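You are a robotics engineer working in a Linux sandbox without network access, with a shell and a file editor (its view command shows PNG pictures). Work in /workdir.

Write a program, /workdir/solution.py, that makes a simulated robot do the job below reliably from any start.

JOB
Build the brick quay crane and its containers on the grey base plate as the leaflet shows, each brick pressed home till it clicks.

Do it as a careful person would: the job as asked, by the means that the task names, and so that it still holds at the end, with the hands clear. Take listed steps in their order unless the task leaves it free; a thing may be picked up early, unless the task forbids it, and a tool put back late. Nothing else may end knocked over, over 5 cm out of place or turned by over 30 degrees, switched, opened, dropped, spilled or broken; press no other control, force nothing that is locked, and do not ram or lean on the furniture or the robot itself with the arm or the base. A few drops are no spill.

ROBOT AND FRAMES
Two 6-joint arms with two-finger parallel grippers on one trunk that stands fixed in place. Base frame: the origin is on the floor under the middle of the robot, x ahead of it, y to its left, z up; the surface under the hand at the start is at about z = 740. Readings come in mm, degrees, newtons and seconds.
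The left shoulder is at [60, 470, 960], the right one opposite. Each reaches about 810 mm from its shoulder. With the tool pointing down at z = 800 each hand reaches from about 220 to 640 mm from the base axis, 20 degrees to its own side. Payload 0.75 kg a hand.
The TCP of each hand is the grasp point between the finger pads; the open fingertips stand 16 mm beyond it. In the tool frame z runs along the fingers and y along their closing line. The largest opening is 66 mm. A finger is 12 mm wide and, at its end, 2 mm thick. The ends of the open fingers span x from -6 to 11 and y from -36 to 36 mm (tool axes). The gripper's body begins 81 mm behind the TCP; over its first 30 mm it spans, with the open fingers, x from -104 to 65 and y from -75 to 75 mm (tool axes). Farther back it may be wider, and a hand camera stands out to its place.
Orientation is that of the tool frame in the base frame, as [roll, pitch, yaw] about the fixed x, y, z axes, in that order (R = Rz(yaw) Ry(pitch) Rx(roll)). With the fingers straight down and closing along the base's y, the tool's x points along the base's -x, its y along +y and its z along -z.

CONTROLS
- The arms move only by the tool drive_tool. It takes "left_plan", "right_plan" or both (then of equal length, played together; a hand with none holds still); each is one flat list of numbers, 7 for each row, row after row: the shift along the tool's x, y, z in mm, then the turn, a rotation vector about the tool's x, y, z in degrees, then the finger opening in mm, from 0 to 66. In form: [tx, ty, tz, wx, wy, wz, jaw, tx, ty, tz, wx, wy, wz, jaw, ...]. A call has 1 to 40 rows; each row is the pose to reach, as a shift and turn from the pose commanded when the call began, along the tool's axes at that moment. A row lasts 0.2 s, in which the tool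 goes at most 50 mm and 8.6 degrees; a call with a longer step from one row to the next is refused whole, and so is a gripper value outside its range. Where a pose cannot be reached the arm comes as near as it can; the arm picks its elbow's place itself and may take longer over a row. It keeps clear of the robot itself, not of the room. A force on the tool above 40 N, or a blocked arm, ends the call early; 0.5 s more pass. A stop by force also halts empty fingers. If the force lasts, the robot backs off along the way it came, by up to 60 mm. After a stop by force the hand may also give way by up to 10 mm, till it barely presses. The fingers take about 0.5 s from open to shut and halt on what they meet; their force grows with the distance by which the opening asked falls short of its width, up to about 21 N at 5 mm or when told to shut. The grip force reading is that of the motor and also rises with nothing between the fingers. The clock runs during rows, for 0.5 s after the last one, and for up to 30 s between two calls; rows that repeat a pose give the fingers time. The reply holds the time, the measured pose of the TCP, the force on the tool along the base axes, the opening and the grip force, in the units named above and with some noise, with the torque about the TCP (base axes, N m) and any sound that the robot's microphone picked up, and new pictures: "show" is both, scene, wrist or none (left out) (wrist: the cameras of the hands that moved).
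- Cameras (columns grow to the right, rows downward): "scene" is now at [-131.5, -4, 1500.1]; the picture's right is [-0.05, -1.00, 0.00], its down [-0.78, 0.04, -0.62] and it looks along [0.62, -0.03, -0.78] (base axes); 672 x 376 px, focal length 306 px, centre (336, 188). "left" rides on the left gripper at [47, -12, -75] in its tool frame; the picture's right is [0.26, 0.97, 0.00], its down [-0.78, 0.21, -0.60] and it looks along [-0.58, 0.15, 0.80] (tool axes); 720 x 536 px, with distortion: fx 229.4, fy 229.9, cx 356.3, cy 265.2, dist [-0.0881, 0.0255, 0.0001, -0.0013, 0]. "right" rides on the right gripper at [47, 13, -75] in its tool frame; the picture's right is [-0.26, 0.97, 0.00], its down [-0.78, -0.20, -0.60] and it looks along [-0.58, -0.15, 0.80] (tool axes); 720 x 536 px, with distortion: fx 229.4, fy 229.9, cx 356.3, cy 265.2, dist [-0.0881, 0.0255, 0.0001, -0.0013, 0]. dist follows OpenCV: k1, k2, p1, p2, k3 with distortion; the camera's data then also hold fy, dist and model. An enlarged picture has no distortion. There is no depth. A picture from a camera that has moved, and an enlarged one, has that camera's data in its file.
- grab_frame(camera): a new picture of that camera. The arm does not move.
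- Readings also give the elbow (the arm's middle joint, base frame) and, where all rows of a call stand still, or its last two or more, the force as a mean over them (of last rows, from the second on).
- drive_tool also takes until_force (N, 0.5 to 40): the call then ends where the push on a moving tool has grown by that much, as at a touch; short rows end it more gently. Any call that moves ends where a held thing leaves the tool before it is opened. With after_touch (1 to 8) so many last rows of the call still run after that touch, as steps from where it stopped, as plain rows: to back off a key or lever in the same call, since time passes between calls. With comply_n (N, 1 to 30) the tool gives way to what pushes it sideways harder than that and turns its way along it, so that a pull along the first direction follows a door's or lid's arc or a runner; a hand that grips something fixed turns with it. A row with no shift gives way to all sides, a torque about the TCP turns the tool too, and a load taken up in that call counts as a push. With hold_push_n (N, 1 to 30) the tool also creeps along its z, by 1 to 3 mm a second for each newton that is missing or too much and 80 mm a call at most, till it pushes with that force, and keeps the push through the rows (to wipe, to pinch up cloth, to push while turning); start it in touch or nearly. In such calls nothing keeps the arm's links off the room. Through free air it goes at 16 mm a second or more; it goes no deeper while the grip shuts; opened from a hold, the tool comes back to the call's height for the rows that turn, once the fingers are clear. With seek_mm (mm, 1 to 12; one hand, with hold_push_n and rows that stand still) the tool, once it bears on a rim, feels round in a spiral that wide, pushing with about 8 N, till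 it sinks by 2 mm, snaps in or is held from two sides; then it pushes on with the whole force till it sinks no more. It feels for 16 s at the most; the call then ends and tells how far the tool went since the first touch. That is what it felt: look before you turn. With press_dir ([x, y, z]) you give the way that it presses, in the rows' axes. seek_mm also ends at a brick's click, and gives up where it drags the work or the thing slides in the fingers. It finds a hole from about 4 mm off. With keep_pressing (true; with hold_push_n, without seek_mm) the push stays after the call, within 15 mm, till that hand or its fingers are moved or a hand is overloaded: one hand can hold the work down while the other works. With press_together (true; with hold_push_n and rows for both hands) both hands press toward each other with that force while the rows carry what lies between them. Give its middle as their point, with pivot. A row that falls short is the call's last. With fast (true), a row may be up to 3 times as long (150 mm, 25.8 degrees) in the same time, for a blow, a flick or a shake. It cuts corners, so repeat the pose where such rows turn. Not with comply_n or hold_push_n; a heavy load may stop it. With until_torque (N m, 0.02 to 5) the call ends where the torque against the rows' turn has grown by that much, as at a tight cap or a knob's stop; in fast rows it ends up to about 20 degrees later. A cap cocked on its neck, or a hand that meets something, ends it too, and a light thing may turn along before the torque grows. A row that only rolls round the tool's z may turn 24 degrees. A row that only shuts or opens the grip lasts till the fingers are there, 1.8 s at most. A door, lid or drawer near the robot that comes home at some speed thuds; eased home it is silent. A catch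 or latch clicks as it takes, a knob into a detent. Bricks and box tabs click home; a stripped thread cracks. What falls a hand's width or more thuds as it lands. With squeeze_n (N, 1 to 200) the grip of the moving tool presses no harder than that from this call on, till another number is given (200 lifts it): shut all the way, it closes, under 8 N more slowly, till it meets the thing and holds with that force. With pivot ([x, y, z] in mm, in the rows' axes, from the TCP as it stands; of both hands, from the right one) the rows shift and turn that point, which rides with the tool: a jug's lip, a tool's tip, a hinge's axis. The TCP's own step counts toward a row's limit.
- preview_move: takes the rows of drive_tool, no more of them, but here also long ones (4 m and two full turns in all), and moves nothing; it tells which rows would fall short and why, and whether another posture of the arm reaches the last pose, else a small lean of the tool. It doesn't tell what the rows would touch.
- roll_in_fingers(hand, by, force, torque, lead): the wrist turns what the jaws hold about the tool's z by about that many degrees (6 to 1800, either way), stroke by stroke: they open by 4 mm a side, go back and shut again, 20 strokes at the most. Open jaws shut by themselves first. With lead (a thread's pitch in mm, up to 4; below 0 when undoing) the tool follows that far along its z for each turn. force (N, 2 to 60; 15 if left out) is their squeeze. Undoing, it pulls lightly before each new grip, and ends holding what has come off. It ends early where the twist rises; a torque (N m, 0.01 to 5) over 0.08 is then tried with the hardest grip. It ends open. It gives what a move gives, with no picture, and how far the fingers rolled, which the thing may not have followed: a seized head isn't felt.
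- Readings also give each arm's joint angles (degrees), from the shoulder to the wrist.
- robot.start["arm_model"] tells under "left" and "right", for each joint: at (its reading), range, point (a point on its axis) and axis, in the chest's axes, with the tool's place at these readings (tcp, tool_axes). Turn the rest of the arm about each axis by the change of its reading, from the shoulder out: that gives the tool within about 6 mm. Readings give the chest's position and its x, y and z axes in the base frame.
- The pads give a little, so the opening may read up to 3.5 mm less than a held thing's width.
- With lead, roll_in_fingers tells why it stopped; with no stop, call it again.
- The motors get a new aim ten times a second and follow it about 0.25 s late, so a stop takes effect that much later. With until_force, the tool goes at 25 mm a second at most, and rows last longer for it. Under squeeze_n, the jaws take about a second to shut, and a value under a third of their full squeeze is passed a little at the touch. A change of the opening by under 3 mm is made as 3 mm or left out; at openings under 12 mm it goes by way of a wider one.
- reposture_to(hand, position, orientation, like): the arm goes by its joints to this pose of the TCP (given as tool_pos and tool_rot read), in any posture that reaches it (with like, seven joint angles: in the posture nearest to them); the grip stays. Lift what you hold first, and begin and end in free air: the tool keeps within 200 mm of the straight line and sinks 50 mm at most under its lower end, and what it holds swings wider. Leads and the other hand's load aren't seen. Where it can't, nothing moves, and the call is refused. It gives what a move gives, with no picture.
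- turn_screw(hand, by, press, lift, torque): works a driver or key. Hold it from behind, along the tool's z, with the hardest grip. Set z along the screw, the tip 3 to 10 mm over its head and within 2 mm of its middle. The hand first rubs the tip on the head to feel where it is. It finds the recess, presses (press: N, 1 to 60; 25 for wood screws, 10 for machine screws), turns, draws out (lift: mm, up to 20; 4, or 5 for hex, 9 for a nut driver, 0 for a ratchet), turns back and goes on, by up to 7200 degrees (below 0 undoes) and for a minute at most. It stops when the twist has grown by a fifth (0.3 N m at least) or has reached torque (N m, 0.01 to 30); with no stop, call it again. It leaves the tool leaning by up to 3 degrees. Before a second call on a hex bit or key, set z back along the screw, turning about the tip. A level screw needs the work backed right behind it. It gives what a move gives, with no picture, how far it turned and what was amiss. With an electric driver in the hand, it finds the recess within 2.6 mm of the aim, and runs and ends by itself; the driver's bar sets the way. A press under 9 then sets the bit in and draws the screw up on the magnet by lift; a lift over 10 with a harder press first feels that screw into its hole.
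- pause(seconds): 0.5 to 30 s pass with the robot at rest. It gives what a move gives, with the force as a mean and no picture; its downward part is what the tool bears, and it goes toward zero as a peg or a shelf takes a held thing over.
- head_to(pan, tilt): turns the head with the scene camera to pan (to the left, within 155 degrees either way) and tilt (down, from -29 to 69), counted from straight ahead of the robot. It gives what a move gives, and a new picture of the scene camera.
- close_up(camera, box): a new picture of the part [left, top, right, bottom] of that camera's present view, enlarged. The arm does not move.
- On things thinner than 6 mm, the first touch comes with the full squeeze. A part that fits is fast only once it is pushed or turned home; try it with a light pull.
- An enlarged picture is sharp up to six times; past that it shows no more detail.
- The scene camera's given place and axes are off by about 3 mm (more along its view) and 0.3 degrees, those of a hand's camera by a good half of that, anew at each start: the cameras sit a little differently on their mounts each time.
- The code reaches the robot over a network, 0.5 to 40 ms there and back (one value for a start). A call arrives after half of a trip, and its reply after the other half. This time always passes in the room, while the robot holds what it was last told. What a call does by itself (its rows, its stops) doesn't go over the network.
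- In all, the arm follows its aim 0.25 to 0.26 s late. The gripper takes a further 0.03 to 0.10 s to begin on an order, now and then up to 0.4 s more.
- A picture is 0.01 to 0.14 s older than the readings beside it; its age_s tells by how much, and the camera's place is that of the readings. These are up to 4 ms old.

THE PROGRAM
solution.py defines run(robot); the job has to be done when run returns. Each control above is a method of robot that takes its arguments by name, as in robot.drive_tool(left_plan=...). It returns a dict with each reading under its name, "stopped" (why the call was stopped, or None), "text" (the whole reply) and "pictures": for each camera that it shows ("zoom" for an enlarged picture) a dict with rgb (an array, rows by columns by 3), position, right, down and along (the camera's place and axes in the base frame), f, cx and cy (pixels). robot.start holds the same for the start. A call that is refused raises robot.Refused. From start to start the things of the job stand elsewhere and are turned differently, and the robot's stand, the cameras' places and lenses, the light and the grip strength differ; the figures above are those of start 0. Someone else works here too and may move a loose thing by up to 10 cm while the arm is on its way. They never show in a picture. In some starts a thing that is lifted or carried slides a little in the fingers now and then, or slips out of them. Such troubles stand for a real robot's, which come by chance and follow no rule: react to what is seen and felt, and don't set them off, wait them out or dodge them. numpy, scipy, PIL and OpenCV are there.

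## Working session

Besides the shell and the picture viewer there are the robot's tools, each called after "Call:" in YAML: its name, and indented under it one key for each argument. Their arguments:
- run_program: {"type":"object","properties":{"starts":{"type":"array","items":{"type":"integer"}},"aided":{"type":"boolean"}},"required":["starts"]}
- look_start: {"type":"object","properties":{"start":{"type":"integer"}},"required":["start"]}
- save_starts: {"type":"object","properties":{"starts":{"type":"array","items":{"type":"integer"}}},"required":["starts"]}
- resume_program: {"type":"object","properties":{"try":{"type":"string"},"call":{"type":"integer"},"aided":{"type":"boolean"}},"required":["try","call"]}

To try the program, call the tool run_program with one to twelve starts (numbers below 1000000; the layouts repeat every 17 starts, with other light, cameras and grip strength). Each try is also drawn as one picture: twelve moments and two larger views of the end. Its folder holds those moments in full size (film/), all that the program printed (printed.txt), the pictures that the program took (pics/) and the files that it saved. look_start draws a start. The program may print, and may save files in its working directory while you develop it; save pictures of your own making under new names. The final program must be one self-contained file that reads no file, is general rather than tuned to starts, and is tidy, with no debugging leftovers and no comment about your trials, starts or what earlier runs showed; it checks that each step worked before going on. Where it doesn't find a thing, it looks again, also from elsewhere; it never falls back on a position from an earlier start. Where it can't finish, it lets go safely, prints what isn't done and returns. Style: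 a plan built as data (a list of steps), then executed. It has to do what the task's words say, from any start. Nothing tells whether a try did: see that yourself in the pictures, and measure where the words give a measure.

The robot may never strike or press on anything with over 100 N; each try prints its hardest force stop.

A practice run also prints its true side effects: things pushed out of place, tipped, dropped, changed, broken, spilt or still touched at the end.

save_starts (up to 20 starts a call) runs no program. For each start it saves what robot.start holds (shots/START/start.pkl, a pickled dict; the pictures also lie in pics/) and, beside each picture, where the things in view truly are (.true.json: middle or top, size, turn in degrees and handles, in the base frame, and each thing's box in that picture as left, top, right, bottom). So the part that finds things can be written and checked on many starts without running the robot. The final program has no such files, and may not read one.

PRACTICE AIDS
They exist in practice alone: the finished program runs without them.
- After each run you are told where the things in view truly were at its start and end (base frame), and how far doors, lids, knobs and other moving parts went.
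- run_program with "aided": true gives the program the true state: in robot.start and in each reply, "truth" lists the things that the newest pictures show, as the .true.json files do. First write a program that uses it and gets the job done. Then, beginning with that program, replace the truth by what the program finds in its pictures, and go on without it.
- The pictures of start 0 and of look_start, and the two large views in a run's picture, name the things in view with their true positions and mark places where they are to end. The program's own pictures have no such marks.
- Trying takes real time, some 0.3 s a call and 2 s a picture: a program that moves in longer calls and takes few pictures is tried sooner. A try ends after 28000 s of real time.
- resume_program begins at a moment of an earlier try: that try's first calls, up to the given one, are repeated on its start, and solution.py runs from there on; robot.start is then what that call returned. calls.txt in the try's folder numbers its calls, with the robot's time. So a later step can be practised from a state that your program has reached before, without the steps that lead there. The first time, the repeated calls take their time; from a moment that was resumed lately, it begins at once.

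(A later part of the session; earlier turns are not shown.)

```bash
cd /workdir && wc -l src/*.py && cat src/00_head.py src/10_geometry.py
```

```text
    73 src/00_head.py
   276 src/10_geometry.py
   206 src/20_fit.py
   310 src/30_survey.py
   251 src/40_arm.py
   198 src/50_hand.py
   253 src/60_planner.py
   448 src/70_builder.py
  2015 total
"""Builds the brick quay crane of the leaflet on the grey base plate.

The head camera finds the base plate and the loose parts.  Either hand builds; a part that it cannot take well is
first moved to a better place on the table.  The hand's camera measures the held part against the studs below it,
by fitting edge models to enlarged pictures, so the arm's own errors drop out.  A part counts as built when it has
clicked.  Units are mm, degrees and newtons; a pose is a 4 x 4 matrix.
"""
from collections import Counter, namedtuple
from contextlib import suppress
from functools import cached_property, lru_cache
from itertools import combinations, product

import cv2
import numpy as np
from scipy.optimize import linear_sum_assignment
from scipy.spatial import ConvexHull, QhullError
from scipy.spatial.transform import Rotation

# -------------------------------------------------------------------------------- the plan

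PITCH, BRICK, PLATE = 16.0, 19.2, 6.4
PLAY = 0.25                                     # a body is this much smaller than its cells, on each side
STUD_HEIGHT, STUD_RADIUS, BORE_RADIUS = 4.0, 4.62, 2.85
WALL, TUBE_RADII = 2.95, (6.5, 4.62)            # of a part's hollow underside
SLOPE_LIP = 6.9

Kind = namedtuple("Kind", "colour form length width height")
KINDS = {
    "base plate": Kind("grey", "box", 12, 6, PLATE),
    "red 2x4": Kind("red", "box", 4, 2, BRICK),
    "blue 2x4": Kind("blue", "box", 4, 2, BRICK),
    "green 2x4": Kind("green", "box", 4, 2, BRICK),
    "white 2x3": Kind("white", "box", 3, 2, BRICK),
    "black 2x2": Kind("black", "box", 2, 2, BRICK),
    "yellow 2x2": Kind("yellow", "box", 2, 2, BRICK),
    "blue 2x2": Kind("blue", "box", 2, 2, BRICK),
    "red 2x2": Kind("red", "box", 2, 2, BRICK),
    "clear 2x2": Kind("clear", "box", 2, 2, BRICK),
    "yellow beam": Kind("yellow", "box", 10, 2, PLATE),
    "white roof": Kind("white", "box", 2, 2, PLATE),
    "blue slope": Kind("blue", "slope", 2, 2, BRICK),
    "black drum": Kind("black", "round", 2, 2, BRICK),
    "black bollard": Kind("black", "round", 1, 1, BRICK),
    "orange lamp": Kind("orange", "round", 1, 1, BRICK),
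}

# Columns count from the left and rows from the front of the leaflet's view from above; both name a part's
# first stud.  The level is the height of its foot over the base plate's face.
Step = namedtuple("Step", "panel kind column row level")
BEAM_TOP = 3 * BRICK + PLATE
PLAN = [
    Step(2, "red 2x4", 1, 0, 0),
    Step(2, "blue 2x4", 7, 0, 0),
    Step(2, "black bollard", 11, 4, 0),
    Step(3, "black 2x2", 1, 4, 0),
    Step(3, "black 2x2", 7, 4, 0),
    Step(4, "green 2x4", 2, 0, BRICK),
    Step(4, "white 2x3", 7, 0, BRICK),
    Step(5, "yellow 2x2", 1, 4, BRICK),
    Step(5, "yellow 2x2", 7, 4, BRICK),
    Step(6, "yellow 2x2", 1, 4, 2 * BRICK),
    Step(6, "yellow 2x2", 7, 4, 2 * BRICK),
    Step(7, "yellow beam", 1, 4, 3 * BRICK),
    Step(8, "blue 2x2", 1, 4, BEAM_TOP),
    Step(8, "red 2x2", 4, 4, BEAM_TOP),
    Step(8, "clear 2x2", 7, 4, BEAM_TOP),
    Step(9, "white roof", 7, 4, BEAM_TOP + BRICK),
    Step(9, "blue slope", 1, 4, BEAM_TOP + BRICK),
    Step(10, "black drum", 4, 4, BEAM_TOP + BRICK),
    Step(10, "orange lamp", 7, 4, BEAM_TOP + BRICK + PLATE),
]


# -------------------------------------------------------------------------------- poses

def pose(position=(0, 0, 0), rotation=np.eye(3)):
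    matrix = np.eye(4)
    matrix[:3, :3], matrix[:3, 3] = rotation, position
    return matrix


def turn(x=0.0, y=0.0, z=0.0):
    """The rotation matrix of a rotation vector."""
    return Rotation.from_rotvec([x, y, z], degrees=True).as_matrix()


def rotvec(matrix):
    return Rotation.from_matrix(matrix[:3, :3]).as_rotvec(degrees=True)


def inverse(matrix):
    rotation = matrix[:3, :3].T
    return pose(-rotation @ matrix[:3, 3], rotation)


def apply(matrix, points):
    return np.asarray(points, float) @ matrix[:3, :3].T + matrix[:3, 3]


def raised(matrix, height):
    return pose([0, 0, height]) @ matrix


def offset_of(matrix):
    """A pose as six numbers: its shift and its rotation vector."""
    return np.r_[matrix[:3, 3], rotvec(matrix)]


def offset(x=0.0, y=0.0, z=0.0, rx=0.0, ry=0.0, rz=0.0):
    return pose([x, y, z], turn(rx, ry, rz))


def yaw_of(matrix):
    return np.degrees(np.arctan2(matrix[1, 0], matrix[0, 0]))


def norm(vectors):
    return np.linalg.norm(vectors, axis=-1)


def either_way(limit, step):
    """Whole steps from about -limit to about limit."""
    count = int(limit / step + 0.5)
    return np.arange(-count, count + 1) * step


def ring(count):
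    """Level unit vectors, evenly round."""
    angles = np.arange(count) * 2 * np.pi / count
    return np.c_[np.cos(angles), np.sin(angles), np.zeros(count)]


# -------------------------------------------------------------------------------- shapes

UP = np.array([0.0, 0.0, 1.0])


class Shape:
    """A rigid body made of convex blocks and upright cylinders, with points along its edges.

    A row of `edges` holds a point, the edge's direction there and, on a stud's rim, the normal of the wall.
    """

    def __init__(self):
        self.blocks, self.cylinders, self.barrels, self.hulls = [], [], [], []
        self.edges = np.zeros((0, 9))

    @property
    def length(self):
        return np.ptp(self.hulls[0][:, 0])

    @property
    def middle(self):
        return self.hulls[0].mean(0)

    def add_edge(self, points, directions, walls=(0, 0, 0)):
        columns = np.broadcast_arrays(points, directions, walls)
        self.edges = np.vstack([self.edges, np.hstack(columns)])

    def add_line(self, first, last):
        length = norm(last - first)
        self.add_edge(np.linspace(first, last, int(length / 1.6) + 2)[1:-1], (last - first) / length)

    def add_circle(self, centre, radius):
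        out = ring(int(radius * 5))
        self.add_edge(centre + radius * out, np.cross(UP, out))
        return centre + radius * out

    def add_block(self, corners):
        corners = np.array(corners, float)
        faces = np.unique(ConvexHull(corners).equations.round(6), axis=0)
        self.blocks.append(faces)
        self.hulls.append(corners)
        on_face = np.abs(corners @ faces[:, :3].T + faces[:, 3]) < 1e-3
        for i, j in combinations(range(len(corners)), 2):
            if (on_face[i] & on_face[j]).sum() == 2:
                self.add_line(corners[i], corners[j])

    def add_barrel(self, foot, radius, height):
        self.cylinders.append([*foot, radius, height])
        self.barrels.append((foot, radius, height))
        self.hulls.append(np.vstack([self.add_circle(foot + level * UP, radius) for level in (0, height)]))

    def add_stud(self, foot):
        self.cylinders.append([*foot, STUD_RADIUS, STUD_HEIGHT])
        for radius, count, side in ((STUD_RADIUS, 16, 1), (BORE_RADIUS, 12, -1)):
            out = ring(count)
            self.add_edge(foot + radius * out + STUD_HEIGHT * UP, np.cross(UP, out), side * out)

    def add_part(self, name, foot):
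        kind = KINDS[name]
        x, y = half_size(name) - PLAY
        if kind.form == "round":
            self.add_barrel(foot, x, kind.height)
        else:
            section = [(-x, 0), (x, 0), (x, kind.height)]
            section += [(0, kind.height), (-x, SLOPE_LIP)] if kind.form == "slope" else [(-x, kind.height)]
            self.add_block([foot + (along, across, up) for along, up in section for across in (-y, y)])
        for column, row in product(range(kind.form == "slope", kind.length), range(kind.width)):
            self.add_stud(foot + np.r_[(np.array([column, row]) + 0.5) * PITCH - half_size(name), kind.height])

    def add_underside(self, name):
        kind, (x, y) = KINDS[name], half_size(name) - PLAY - WALL
        if kind.form == "round":
            self.add_circle(np.zeros(3), x)
            return
        corners = np.array([(x, y, 0), (-x, y, 0), (-x, -y, 0), (x, -y, 0)])
        for k in range(4):
            self.add_line(corners[k - 1], corners[k])
        for *node, radius in product(range(1, kind.length), range(1, kind.width), TUBE_RADII):
            self.add_circle(np.r_[np.array(node) * PITCH - half_size(name), 0], radius)

    def edges_from(self, eye):
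        """The edges, together with the outlines that round bodies show to this eye."""
        rows = [self.edges]
        for foot, radius, height in self.barrels:
            towards = (eye - foot) * (1, 1, 0)
            angle = np.degrees(np.arccos(min(1.0, radius / norm(towards))))
            for side, level in product((-1, 1), np.arange(1, height - 0.5, 1.2)):
                point = foot + turn(z=side * angle) @ towards * radius / norm(towards) + level * UP
                rows.append([np.r_[point, UP, 0, 0, 0]])
        return np.vstack(rows)

    def hides(self, eye, points, margin=-0.02):
        """Which of the points the body, grown by the margin, hides from the eye."""
        rays = points - eye
        hidden = np.zeros(len(points), bool)
        for faces in self.blocks:
            rate = rays @ faces[:, :3].T + 1e-12
            crossing = (margin - faces[:, :3] @ eye - faces[:, 3]) / rate
            enters, leaves = np.where(rate < 0, crossing, 0).max(1), np.where(rate > 0, crossing, 1).min(1)
            hidden |= enters < leaves
        if self.cylinders:
            x, y, z, radius, height = np.array(self.cylinders, np.float32).T
            centres, flat = np.array([x - eye[0], y - eye[1]], np.float32), rays[:, :2].astype(np.float32)
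            square = (flat ** 2).sum(1, keepdims=True) + 1e-6
            nearest = flat @ centres / square
            spread = nearest ** 2 - ((centres ** 2).sum(0) - (radius + margin) ** 2) / square
            ray, hit = np.nonzero(spread > 0)
            nearest, spread = nearest[ray, hit], np.sqrt(spread[ray, hit])
            levels = (np.array([z[hit] - margin, z[hit] + height[hit] + margin]) - eye[2]) / (rays[ray, 2] + 1e-9)
            enters, leaves = np.maximum(nearest - spread, levels.min(0)), np.minimum(nearest + spread, levels.max(0))
            hidden[ray[enters < np.minimum(leaves, 1)]] = True
        return hidden


def half_size(name):
    return np.array([KINDS[name].length, KINDS[name].width]) * PITCH / 2


def is_flat(name):
    return KINDS[name].height == PLATE


def is_narrow(name):
    """Whether a part is too small for a picture to tell its distance and its turn."""
    return KINDS[name].width == 1


def symmetry(name):
    """The least turn about the upright that leaves a part looking the same; any will do for a round single stud."""
    kind = KINDS[name]
    return 360 if kind.form == "slope" else 180 if kind.length > kind.width else 90 if kind.length > 1 else 15


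def seat_of(step):
    """Where the middle of a step's foot belongs, in the frame of the base plate's foot."""
    corner = np.array([step.column, step.row]) * PITCH - half_size("base plate")
    return np.r_[corner + half_size(step.kind), PLATE + step.level]


def cells_of(step):
    kind = KINDS[step.kind]
    return set(product(range(step.column, step.column + kind.length), range(step.row, step.row + kind.width)))


def studs_under(step):
    """The studs that hold a step's part, in the frame of its foot."""
    below = [cells_of(other) for other in PLAN if abs(other.level + KINDS[other.kind].height - step.level) < 0.1]
    cells = np.array(sorted(cells_of(step) & set().union(*below) if below else cells_of(step)))
    return np.c_[(cells - (step.column, step.row) + 0.5) * PITCH - half_size(step.kind), np.zeros(len(cells))]


@lru_cache(maxsize=None)
def shape_of(name, built=()):
    """A part with its foot at the origin; the base plate comes with the steps that are built on it."""
    shape = Shape()
    shape.add_part(name, np.zeros(3))
    for step in built:
        shape.add_part(step.kind, seat_of(step))
    if name != "base plate":
        shape.add_underside(name)
    return shape


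def resting(name, attitude):
    """The part turned like this, with its middle over the origin and its lowest point level with the origin."""
    shape = shape_of(name)
    centred = attitude @ pose(-shape.middle)
    return raised(centred, -apply(centred, shape.edges[:, :3])[:, 2].min())


@lru_cache(maxsize=None)
def lying_poses(name):
    """The ways in which a part can lie on a level face; the first is upright."""
    form, period = KINDS[name].form, symmetry(name)
    sides = [offset(ry=90) @ offset(rz=spin) for spin in range(0, period, 30 if form == "round" else 90)]
    sides = [] if is_flat(name) else sides + [offset(ry=-142)] * (form == "slope")
    faces = [(pose(), period), (offset(rx=180), period)] + [(side, 360) for side in sides]
    step = min(240 / shape_of(name).length, 15)
    return np.array([resting(name, offset(rz=yaw) @ face) for face, span in faces for yaw in np.arange(0, span, step)])


# Cuts through a finger, in the tool frame: z, least x, greatest x, thickness.
FINGER_CUTS = ((16, -1.9, 8.25, 1.5), (-14, -12.7, 13.5, 17.3), (-31, -18.8, 16.5, 27), (-52, -26, 30, 27),
               (-70, -22, 25, 25))
PAD_X, TIP_Z = 3.1, 16.0
RECESS = 0.103                                  # how steeply a finger's inner face draws back from its tip
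TIP = np.array([PAD_X, 0.0, TIP_Z])
BODY_POINTS = np.array([
    *product((-22, 18), np.linspace(-76, 76, 7), (-72, -96)),               # the fingers' rail
    *product((-38, 0, 30), (-30, 0, 30), (-92, -145, -200)),                # the motor and the wrist
    *product((-110, -85, -60), (-26, 0, 26), (-93, -133)),                  # the bracket
    *product((38, 68), (-28, 0, 28), (-67, -92)),                           # the camera
])


@lru_cache(maxsize=None)
def finger_shape(gap, cuts=FINGER_CUTS):
    """The two fingers in the tool frame."""
    shape = Shape()
    for side, pair in product((-1, 1), zip(cuts, cuts[1:])):
        shape.add_block([(x, side * (gap / 2 + y), z) for z, *xs, thick in pair for x in xs
                         for y in (RECESS * (TIP_Z - z), thick)])
    shape.edges = shape.edges[shape.edges[:, 2] > cuts[-1][0] + 1]
    return shape


@lru_cache(maxsize=None)
def hand_points(gap, margin):
    """Points on the fingers and the gripper's body, grown sideways by the margin."""
    points = []
    for z in (16, 11, 5, -2, -14, -31, -52):
        low, high, thick = (np.interp(z, *np.array(FINGER_CUTS)[::-1, [0, k]].T) for k in (1, 2, 3))
        points += [(x, side * (gap / 2 + y), z) for x in (low - margin, PAD_X, high + margin)
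                   for side in (-1, 1) for y in (0, thick + margin)]
    return np.vstack([points, BODY_POINTS + 1.5 * margin * np.sign(BODY_POINTS) * (1, 1, 0)])
```

```bash
cd /workdir && cat src/20_fit.py
```

```text
# -------------------------------------------------------------------------------- edge fitting

TONES = np.array([[0.3, 0.59, 0.11], [0.4, -0.335, -0.065], [-0.135, -0.265, 0.4]])     # brightness and two tints


def least_score(name):
    """What a fit scores at the least if the thing is there.  Black and clear parts show fewer of their edges."""
    return 0.33 if KINDS[name].colour in ("black", "clear") else 0.41


class Picture:
    """An undistorted picture and the pose that its camera was read at."""

    def __init__(self, data):
        self.f, self.centre = data["f"], np.array([data["cx"], data["cy"]])
        axes = Rotation.from_matrix(np.transpose([data["right"], data["down"], data["along"]]))
        self.pose = pose(data["position"], axes.as_matrix())
        self.rgb = np.ascontiguousarray(data["rgb"], np.uint8)
        if data.get("dist") is not None:
            lens = np.array([[self.f, 0, data["cx"]], [0, data["fy"], data["cy"]], [0, 0, 1]])
            plain = np.array([[self.f, 0, data["cx"]], [0, self.f, data["cy"]], [0, 0, 1]])
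            self.rgb = cv2.undistort(self.rgb, lens, np.array(data["dist"], float), None, plain)
        self.size = np.array(self.rgb.shape[1::-1])
        self.tone = cv2.transform(cv2.GaussianBlur(self.rgb.astype(np.float32), (0, 0), 0.7), TONES)
        self.level = cv2.GaussianBlur(self.tone[..., 0], (0, 0), 4) + 25

    def project(self, points):
        """Pixels of points that are given in the camera's frame."""
        return points[..., :2] / np.maximum(points[..., 2:], 1.0) * self.f + self.centre

    def rays(self, pixels):
        return np.insert((pixels - self.centre) / self.f, 2, 1, axis=-1)

    def shows(self, pixels, border=3):
        return ((pixels >= border) & (pixels <= self.size - 1 - border)).all(-1)

    @cached_property
    def edge_maps(self):
        """For eight directions, at half size: how surely an edge runs across that direction near each pixel."""
        across, down = (cv2.Sobel(self.tone, -1, *order) / (8 * self.level[..., None]) for order in ((1, 0), (0, 1)))
        xx, xy, yy = (across ** 2).sum(2), (across * down).sum(2), (down ** 2).sum(2)
        maps = []
        for x, y, _ in ring(16)[:8]:
            power = np.maximum((x * x - y * y) * (xx - yy) + 4 * x * y * xy, 0)
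            sure = cv2.dilate((power / (xx + yy + 0.025 ** 2)).astype(np.float32) ** 2, np.ones((3, 3)))
            maps.append(cv2.GaussianBlur(sure, (0, 0), 1.0)[::2, ::2])
        return np.array(maps)


def sample(image, pixels):
    """The image's values at a two-dimensional array of pixels."""
    return cv2.remap(image, pixels.astype(np.float32), None, cv2.INTER_LINEAR, borderMode=cv2.BORDER_REPLICATE)


def visible_edges(picture, shape, seen_at, screens=()):
    """The edge points that the picture shows.  All poses, those of the (shape, pose) screens too, are the camera's."""
    eye = inverse(seen_at)[:3, 3]
    edges = shape.edges_from(eye)
    points = apply(seen_at, edges[:, :3])
    keep = picture.shows(picture.project(points), 5) & (points[:, 2] > 10)
    for screen, at in screens:
        keep[keep] = ~screen.hides(inverse(at)[:3, 3], apply(inverse(at), points[keep]), margin=1.0)
    keep[keep] = ~shape.hides(eye, edges[keep, :3])
    if eye[2] < 0.4 * norm(eye):                # seen from the side, points crowd on each other and count only once
        cells = np.round(points[keep, :2] / points[keep, 2:] * seen_at[2, 3] / 1.5) @ (1, 1j)
        return edges[keep][np.sort(np.unique(cells, return_index=True)[1])]
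    return edges[keep]


def edge_profiles(picture, edges, seen_at, reach):
    """Each edge point's pixel and normal, and the picture's contrast along that normal, in half pixels."""
    points = apply(seen_at, edges[:, :3])
    pixels = picture.project(points)
    along = picture.project(points + 0.1 * edges[:, 3:6] @ seen_at[:3, :3].T) - pixels
    along /= norm(along)[:, None] + 1e-9
    normals = along[:, ::-1] * (-1, 1)
    offsets = np.arange(-reach - 1, reach + 1.25, 0.5)
    line = pixels[:, None] + offsets[:, None] * normals[:, None]
    tones = sum(sample(picture.tone, line + aside * along[:, None]) for aside in (-1.2, 0, 1.2)) / 3
    change = (tones[:, 2:] - tones[:, :-2]) / sample(picture.level, pixels[:, None])[..., None]
    contrast = norm(change)
    # A stud's wall is darker than its top, so there the contrast has a sign.
    walls = edges[:, 6:] @ seen_at[:3, :3].T
    faces_us = (walls * points).sum(1) < 0
    sign = np.sign(((picture.project(points + 0.1 * walls) - pixels) * normals).sum(1))
    contrast[faces_us] = np.maximum(-sign[:, None] * change[..., 0], 0)[faces_us]
    return pixels, normals, offsets[1:-1], contrast


def edge_peaks(offsets, contrast):
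    """Where each profile has its peaks, and how much each counts (0 where there is none)."""
    before, here, after = contrast[:, :-2], contrast[:, 1:-1], contrast[:, 2:]
    places = offsets[1:-1] + 0.25 * np.clip((after - before) / np.maximum(2 * here - before - after, 1e-6), -1, 1)
    return places, np.where((here >= before) & (here > after), here ** 2 / (here ** 2 + 0.025 ** 2), 0)


class Fit(namedtuple("Fit", "pose score count doubt", defaults=[None])):
    @property
    def worth(self):
        """For choosing among fits that show more or less of a thing."""
        return (self.score - 0.3) * self.count


def fit_shape(picture, shape, guess, screens=(), widths=(4, 2.5, 1.5, 1), slack=(20, 20, 20, 10, 10, 10)):
    """Moves the shape, from a guess in the camera's frame, until its edges lie on those of the picture.

    The widths are those of the search, in pixels, round by round.  The slack tells how far the guess may be off,
    along and about the shape's own axes.  The score is the share of the visible edge that was found.
    """
    seen_at, moved, score, edges = guess, np.zeros(6), 0.0, ()
    stiffness = 1 / np.square(slack)
    for width in widths:
        edges = visible_edges(picture, shape, seen_at, screens)
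        if len(edges) < 20:
            return Fit(seen_at, 0.0, len(edges))
        pixels, normals, offsets, contrast = edge_profiles(picture, edges, seen_at, np.ceil(2.2 * width))
        places, worth = edge_peaks(offsets, contrast)
        rows = np.arange(len(edges))
        for spread in width * np.array([1, 1, 0.85, 0.7, 0.6]):
            points = apply(seen_at, edges[:, :3])
            misses = places - ((picture.project(points) - pixels) * normals).sum(1)[:, None]
            weights = worth * np.exp(-0.5 * (misses / spread) ** 2)
            best = weights.argmax(1)
            miss, weight = misses[rows, best], weights[rows, best]
            pull = np.c_[normals, -(normals * points[:, :2]).sum(1) / points[:, 2]] * picture.f / points[:, 2:]
            pull = pull @ seen_at[:3, :3]
            slopes = np.c_[pull, np.radians(np.cross(edges[:, :3], pull))]
            weighted = slopes.T * weight / (2 * spread) ** 2
            doubt = np.linalg.inv(weighted @ slopes + np.diag(stiffness))
            step = doubt @ (weighted @ miss - stiffness * moved)
            seen_at, moved, score = seen_at @ pose(step[:3], turn(*step[3:])), moved + step, weight.mean()
    return Fit(seen_at, score, len(edges), doubt)


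def counted_off(picture, shape, fit, screens):
    """Studs look alike, so a fit may be off by whole studs.  This moves it on by one for as long as it gains."""
    rivals = [fit_shape(picture, shape, fit.pose @ pose(PITCH * way), screens, (1.5, 1), (1, 1, 0.2, 0.1, 0.1, 0.5))
              for way in (np.zeros(3), *ring(4))]
    best = max(rivals, key=lambda rival: rival.worth)
    return counted_off(picture, shape, best, screens) if best.worth > 1.03 * max(rivals[0].worth, 0) + 8 else fit


def edge_template(picture, shape, guess, screens):
    """A few hundred of the visible edge points, in the camera's frame, and the edge map that each belongs to."""
    edges = visible_edges(picture, shape, guess, screens)
    edges = edges[::len(edges) // 400 * 2 + 1]
    points = apply(guess, edges[:, :3])
    along = picture.project(points + 0.1 * edges[:, 3:6] @ guess[:3, :3].T) - picture.project(points)
    return points, np.round(np.arctan2(along[:, 0], -along[:, 1]) * 8 / np.pi).astype(int) % 8


def best_peaks(scores, keep):
    peaks = np.argwhere(scores == cv2.dilate(scores, np.ones((7, 7))))
    return peaks[np.argsort(-scores[tuple(peaks.T)])[:keep]]


def search_far(picture, shape, guesses, reach, keep):
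    """Slides each guess over the picture by up to `reach` pixels; gives the best places as fits."""
    half = int(reach / 2) + 1
    maps = np.pad(picture.edge_maps, ((0, 0), (half, half + 1), (half, half + 1)))
    windows = np.lib.stride_tricks.sliding_window_view(maps, (2 * half + 1,) * 2, axis=(1, 2))
    found = []
    for guess in guesses:
        points, directions = edge_template(picture, shape, guess, ())
        if len(points) >= 20:
            columns, rows = np.round(picture.project(points) / 2).astype(int).T
            scores = windows[directions, rows, columns].mean(0)
            for peak in best_peaks(scores, keep):
                shift = (peak[::-1] - half) * 2 * np.median(points[:, 2]) / picture.f
                found.append(Fit(pose([*shift, 0]) @ guess, scores[tuple(peak)], len(points)))
    return sorted(found, key=lambda fit: -fit.score)[:keep]


def search_near(picture, shape, guesses, reach, screens, keep, axes=(0, 1)):
    """Slides each guess along two of the first one's axes by up to `reach` mm, in true perspective."""
    step = max(2.5 * guesses[0][2, 3] / picture.f, reach / 25)
    steps = np.arange(-(reach // step), reach // step + 1) * step
    shifts = np.float32(np.stack(np.meshgrid(steps, steps), -1) @ guesses[0][:3, axes].T)
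    maps, found = np.pad(picture.edge_maps, ((0, 0), (1, 1), (1, 1)), constant_values=0.25), []
    for guess in guesses:
        points, directions = edge_template(picture, shape, guess, screens)
        if len(points) >= 20:
            pixels = picture.project(np.float32(points) + shifts[:, :, None])
            cells = np.clip(np.int32(pixels / 2 + 1.5), 0, np.array(maps.shape[:0:-1]) - 1)
            scores = maps[directions, cells[..., 1], cells[..., 0]].mean(-1)
            for peak in map(tuple, best_peaks(scores, keep)):
                found.append(Fit(pose(shifts[peak]) @ guess, scores[peak], len(points)))
    return sorted(found, key=lambda fit: -fit.score)[:keep]


def fit_lying(picture, name, floors, screens):
    """Fits a part that lies in any way near one of these level poses: flat on a face, unless it is clearly aslant."""
    shape, widths, fits = shape_of(name), (5, 3, 2, 1.2), []
    guesses = (floors[:, None] @ lying_poses(name)).reshape(-1, 4, 4)
    for found in search_near(picture, shape, guesses, 10 + shape.length / 5, screens, keep=30):
        upward = np.abs(floors[0, :3, 2] @ found.pose[:3, :3])
        fits.append(fit_shape(picture, shape, found.pose, screens, widths, 0.5 + 8 * np.r_[1 - upward, upward]))
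    flat = max(fits, key=lambda fit: fit.worth)
    for angle in (16, 10, 5):
        tilts = [offset(*shape.middle, *angle * axis) @ pose(-shape.middle) for axis in (*np.eye(3), *-np.eye(3))]
        fits += [fit_shape(picture, shape, fit.pose @ tilt, screens, widths, (4, 4, 4, 12, 12, 12))
                 for fit in sorted(fits, key=lambda fit: -fit.worth)[:4] for tilt in tilts]
    free = max(fits, key=lambda fit: fit.worth)
    return free if free.worth > flat.worth + 0.07 * free.count else flat
```

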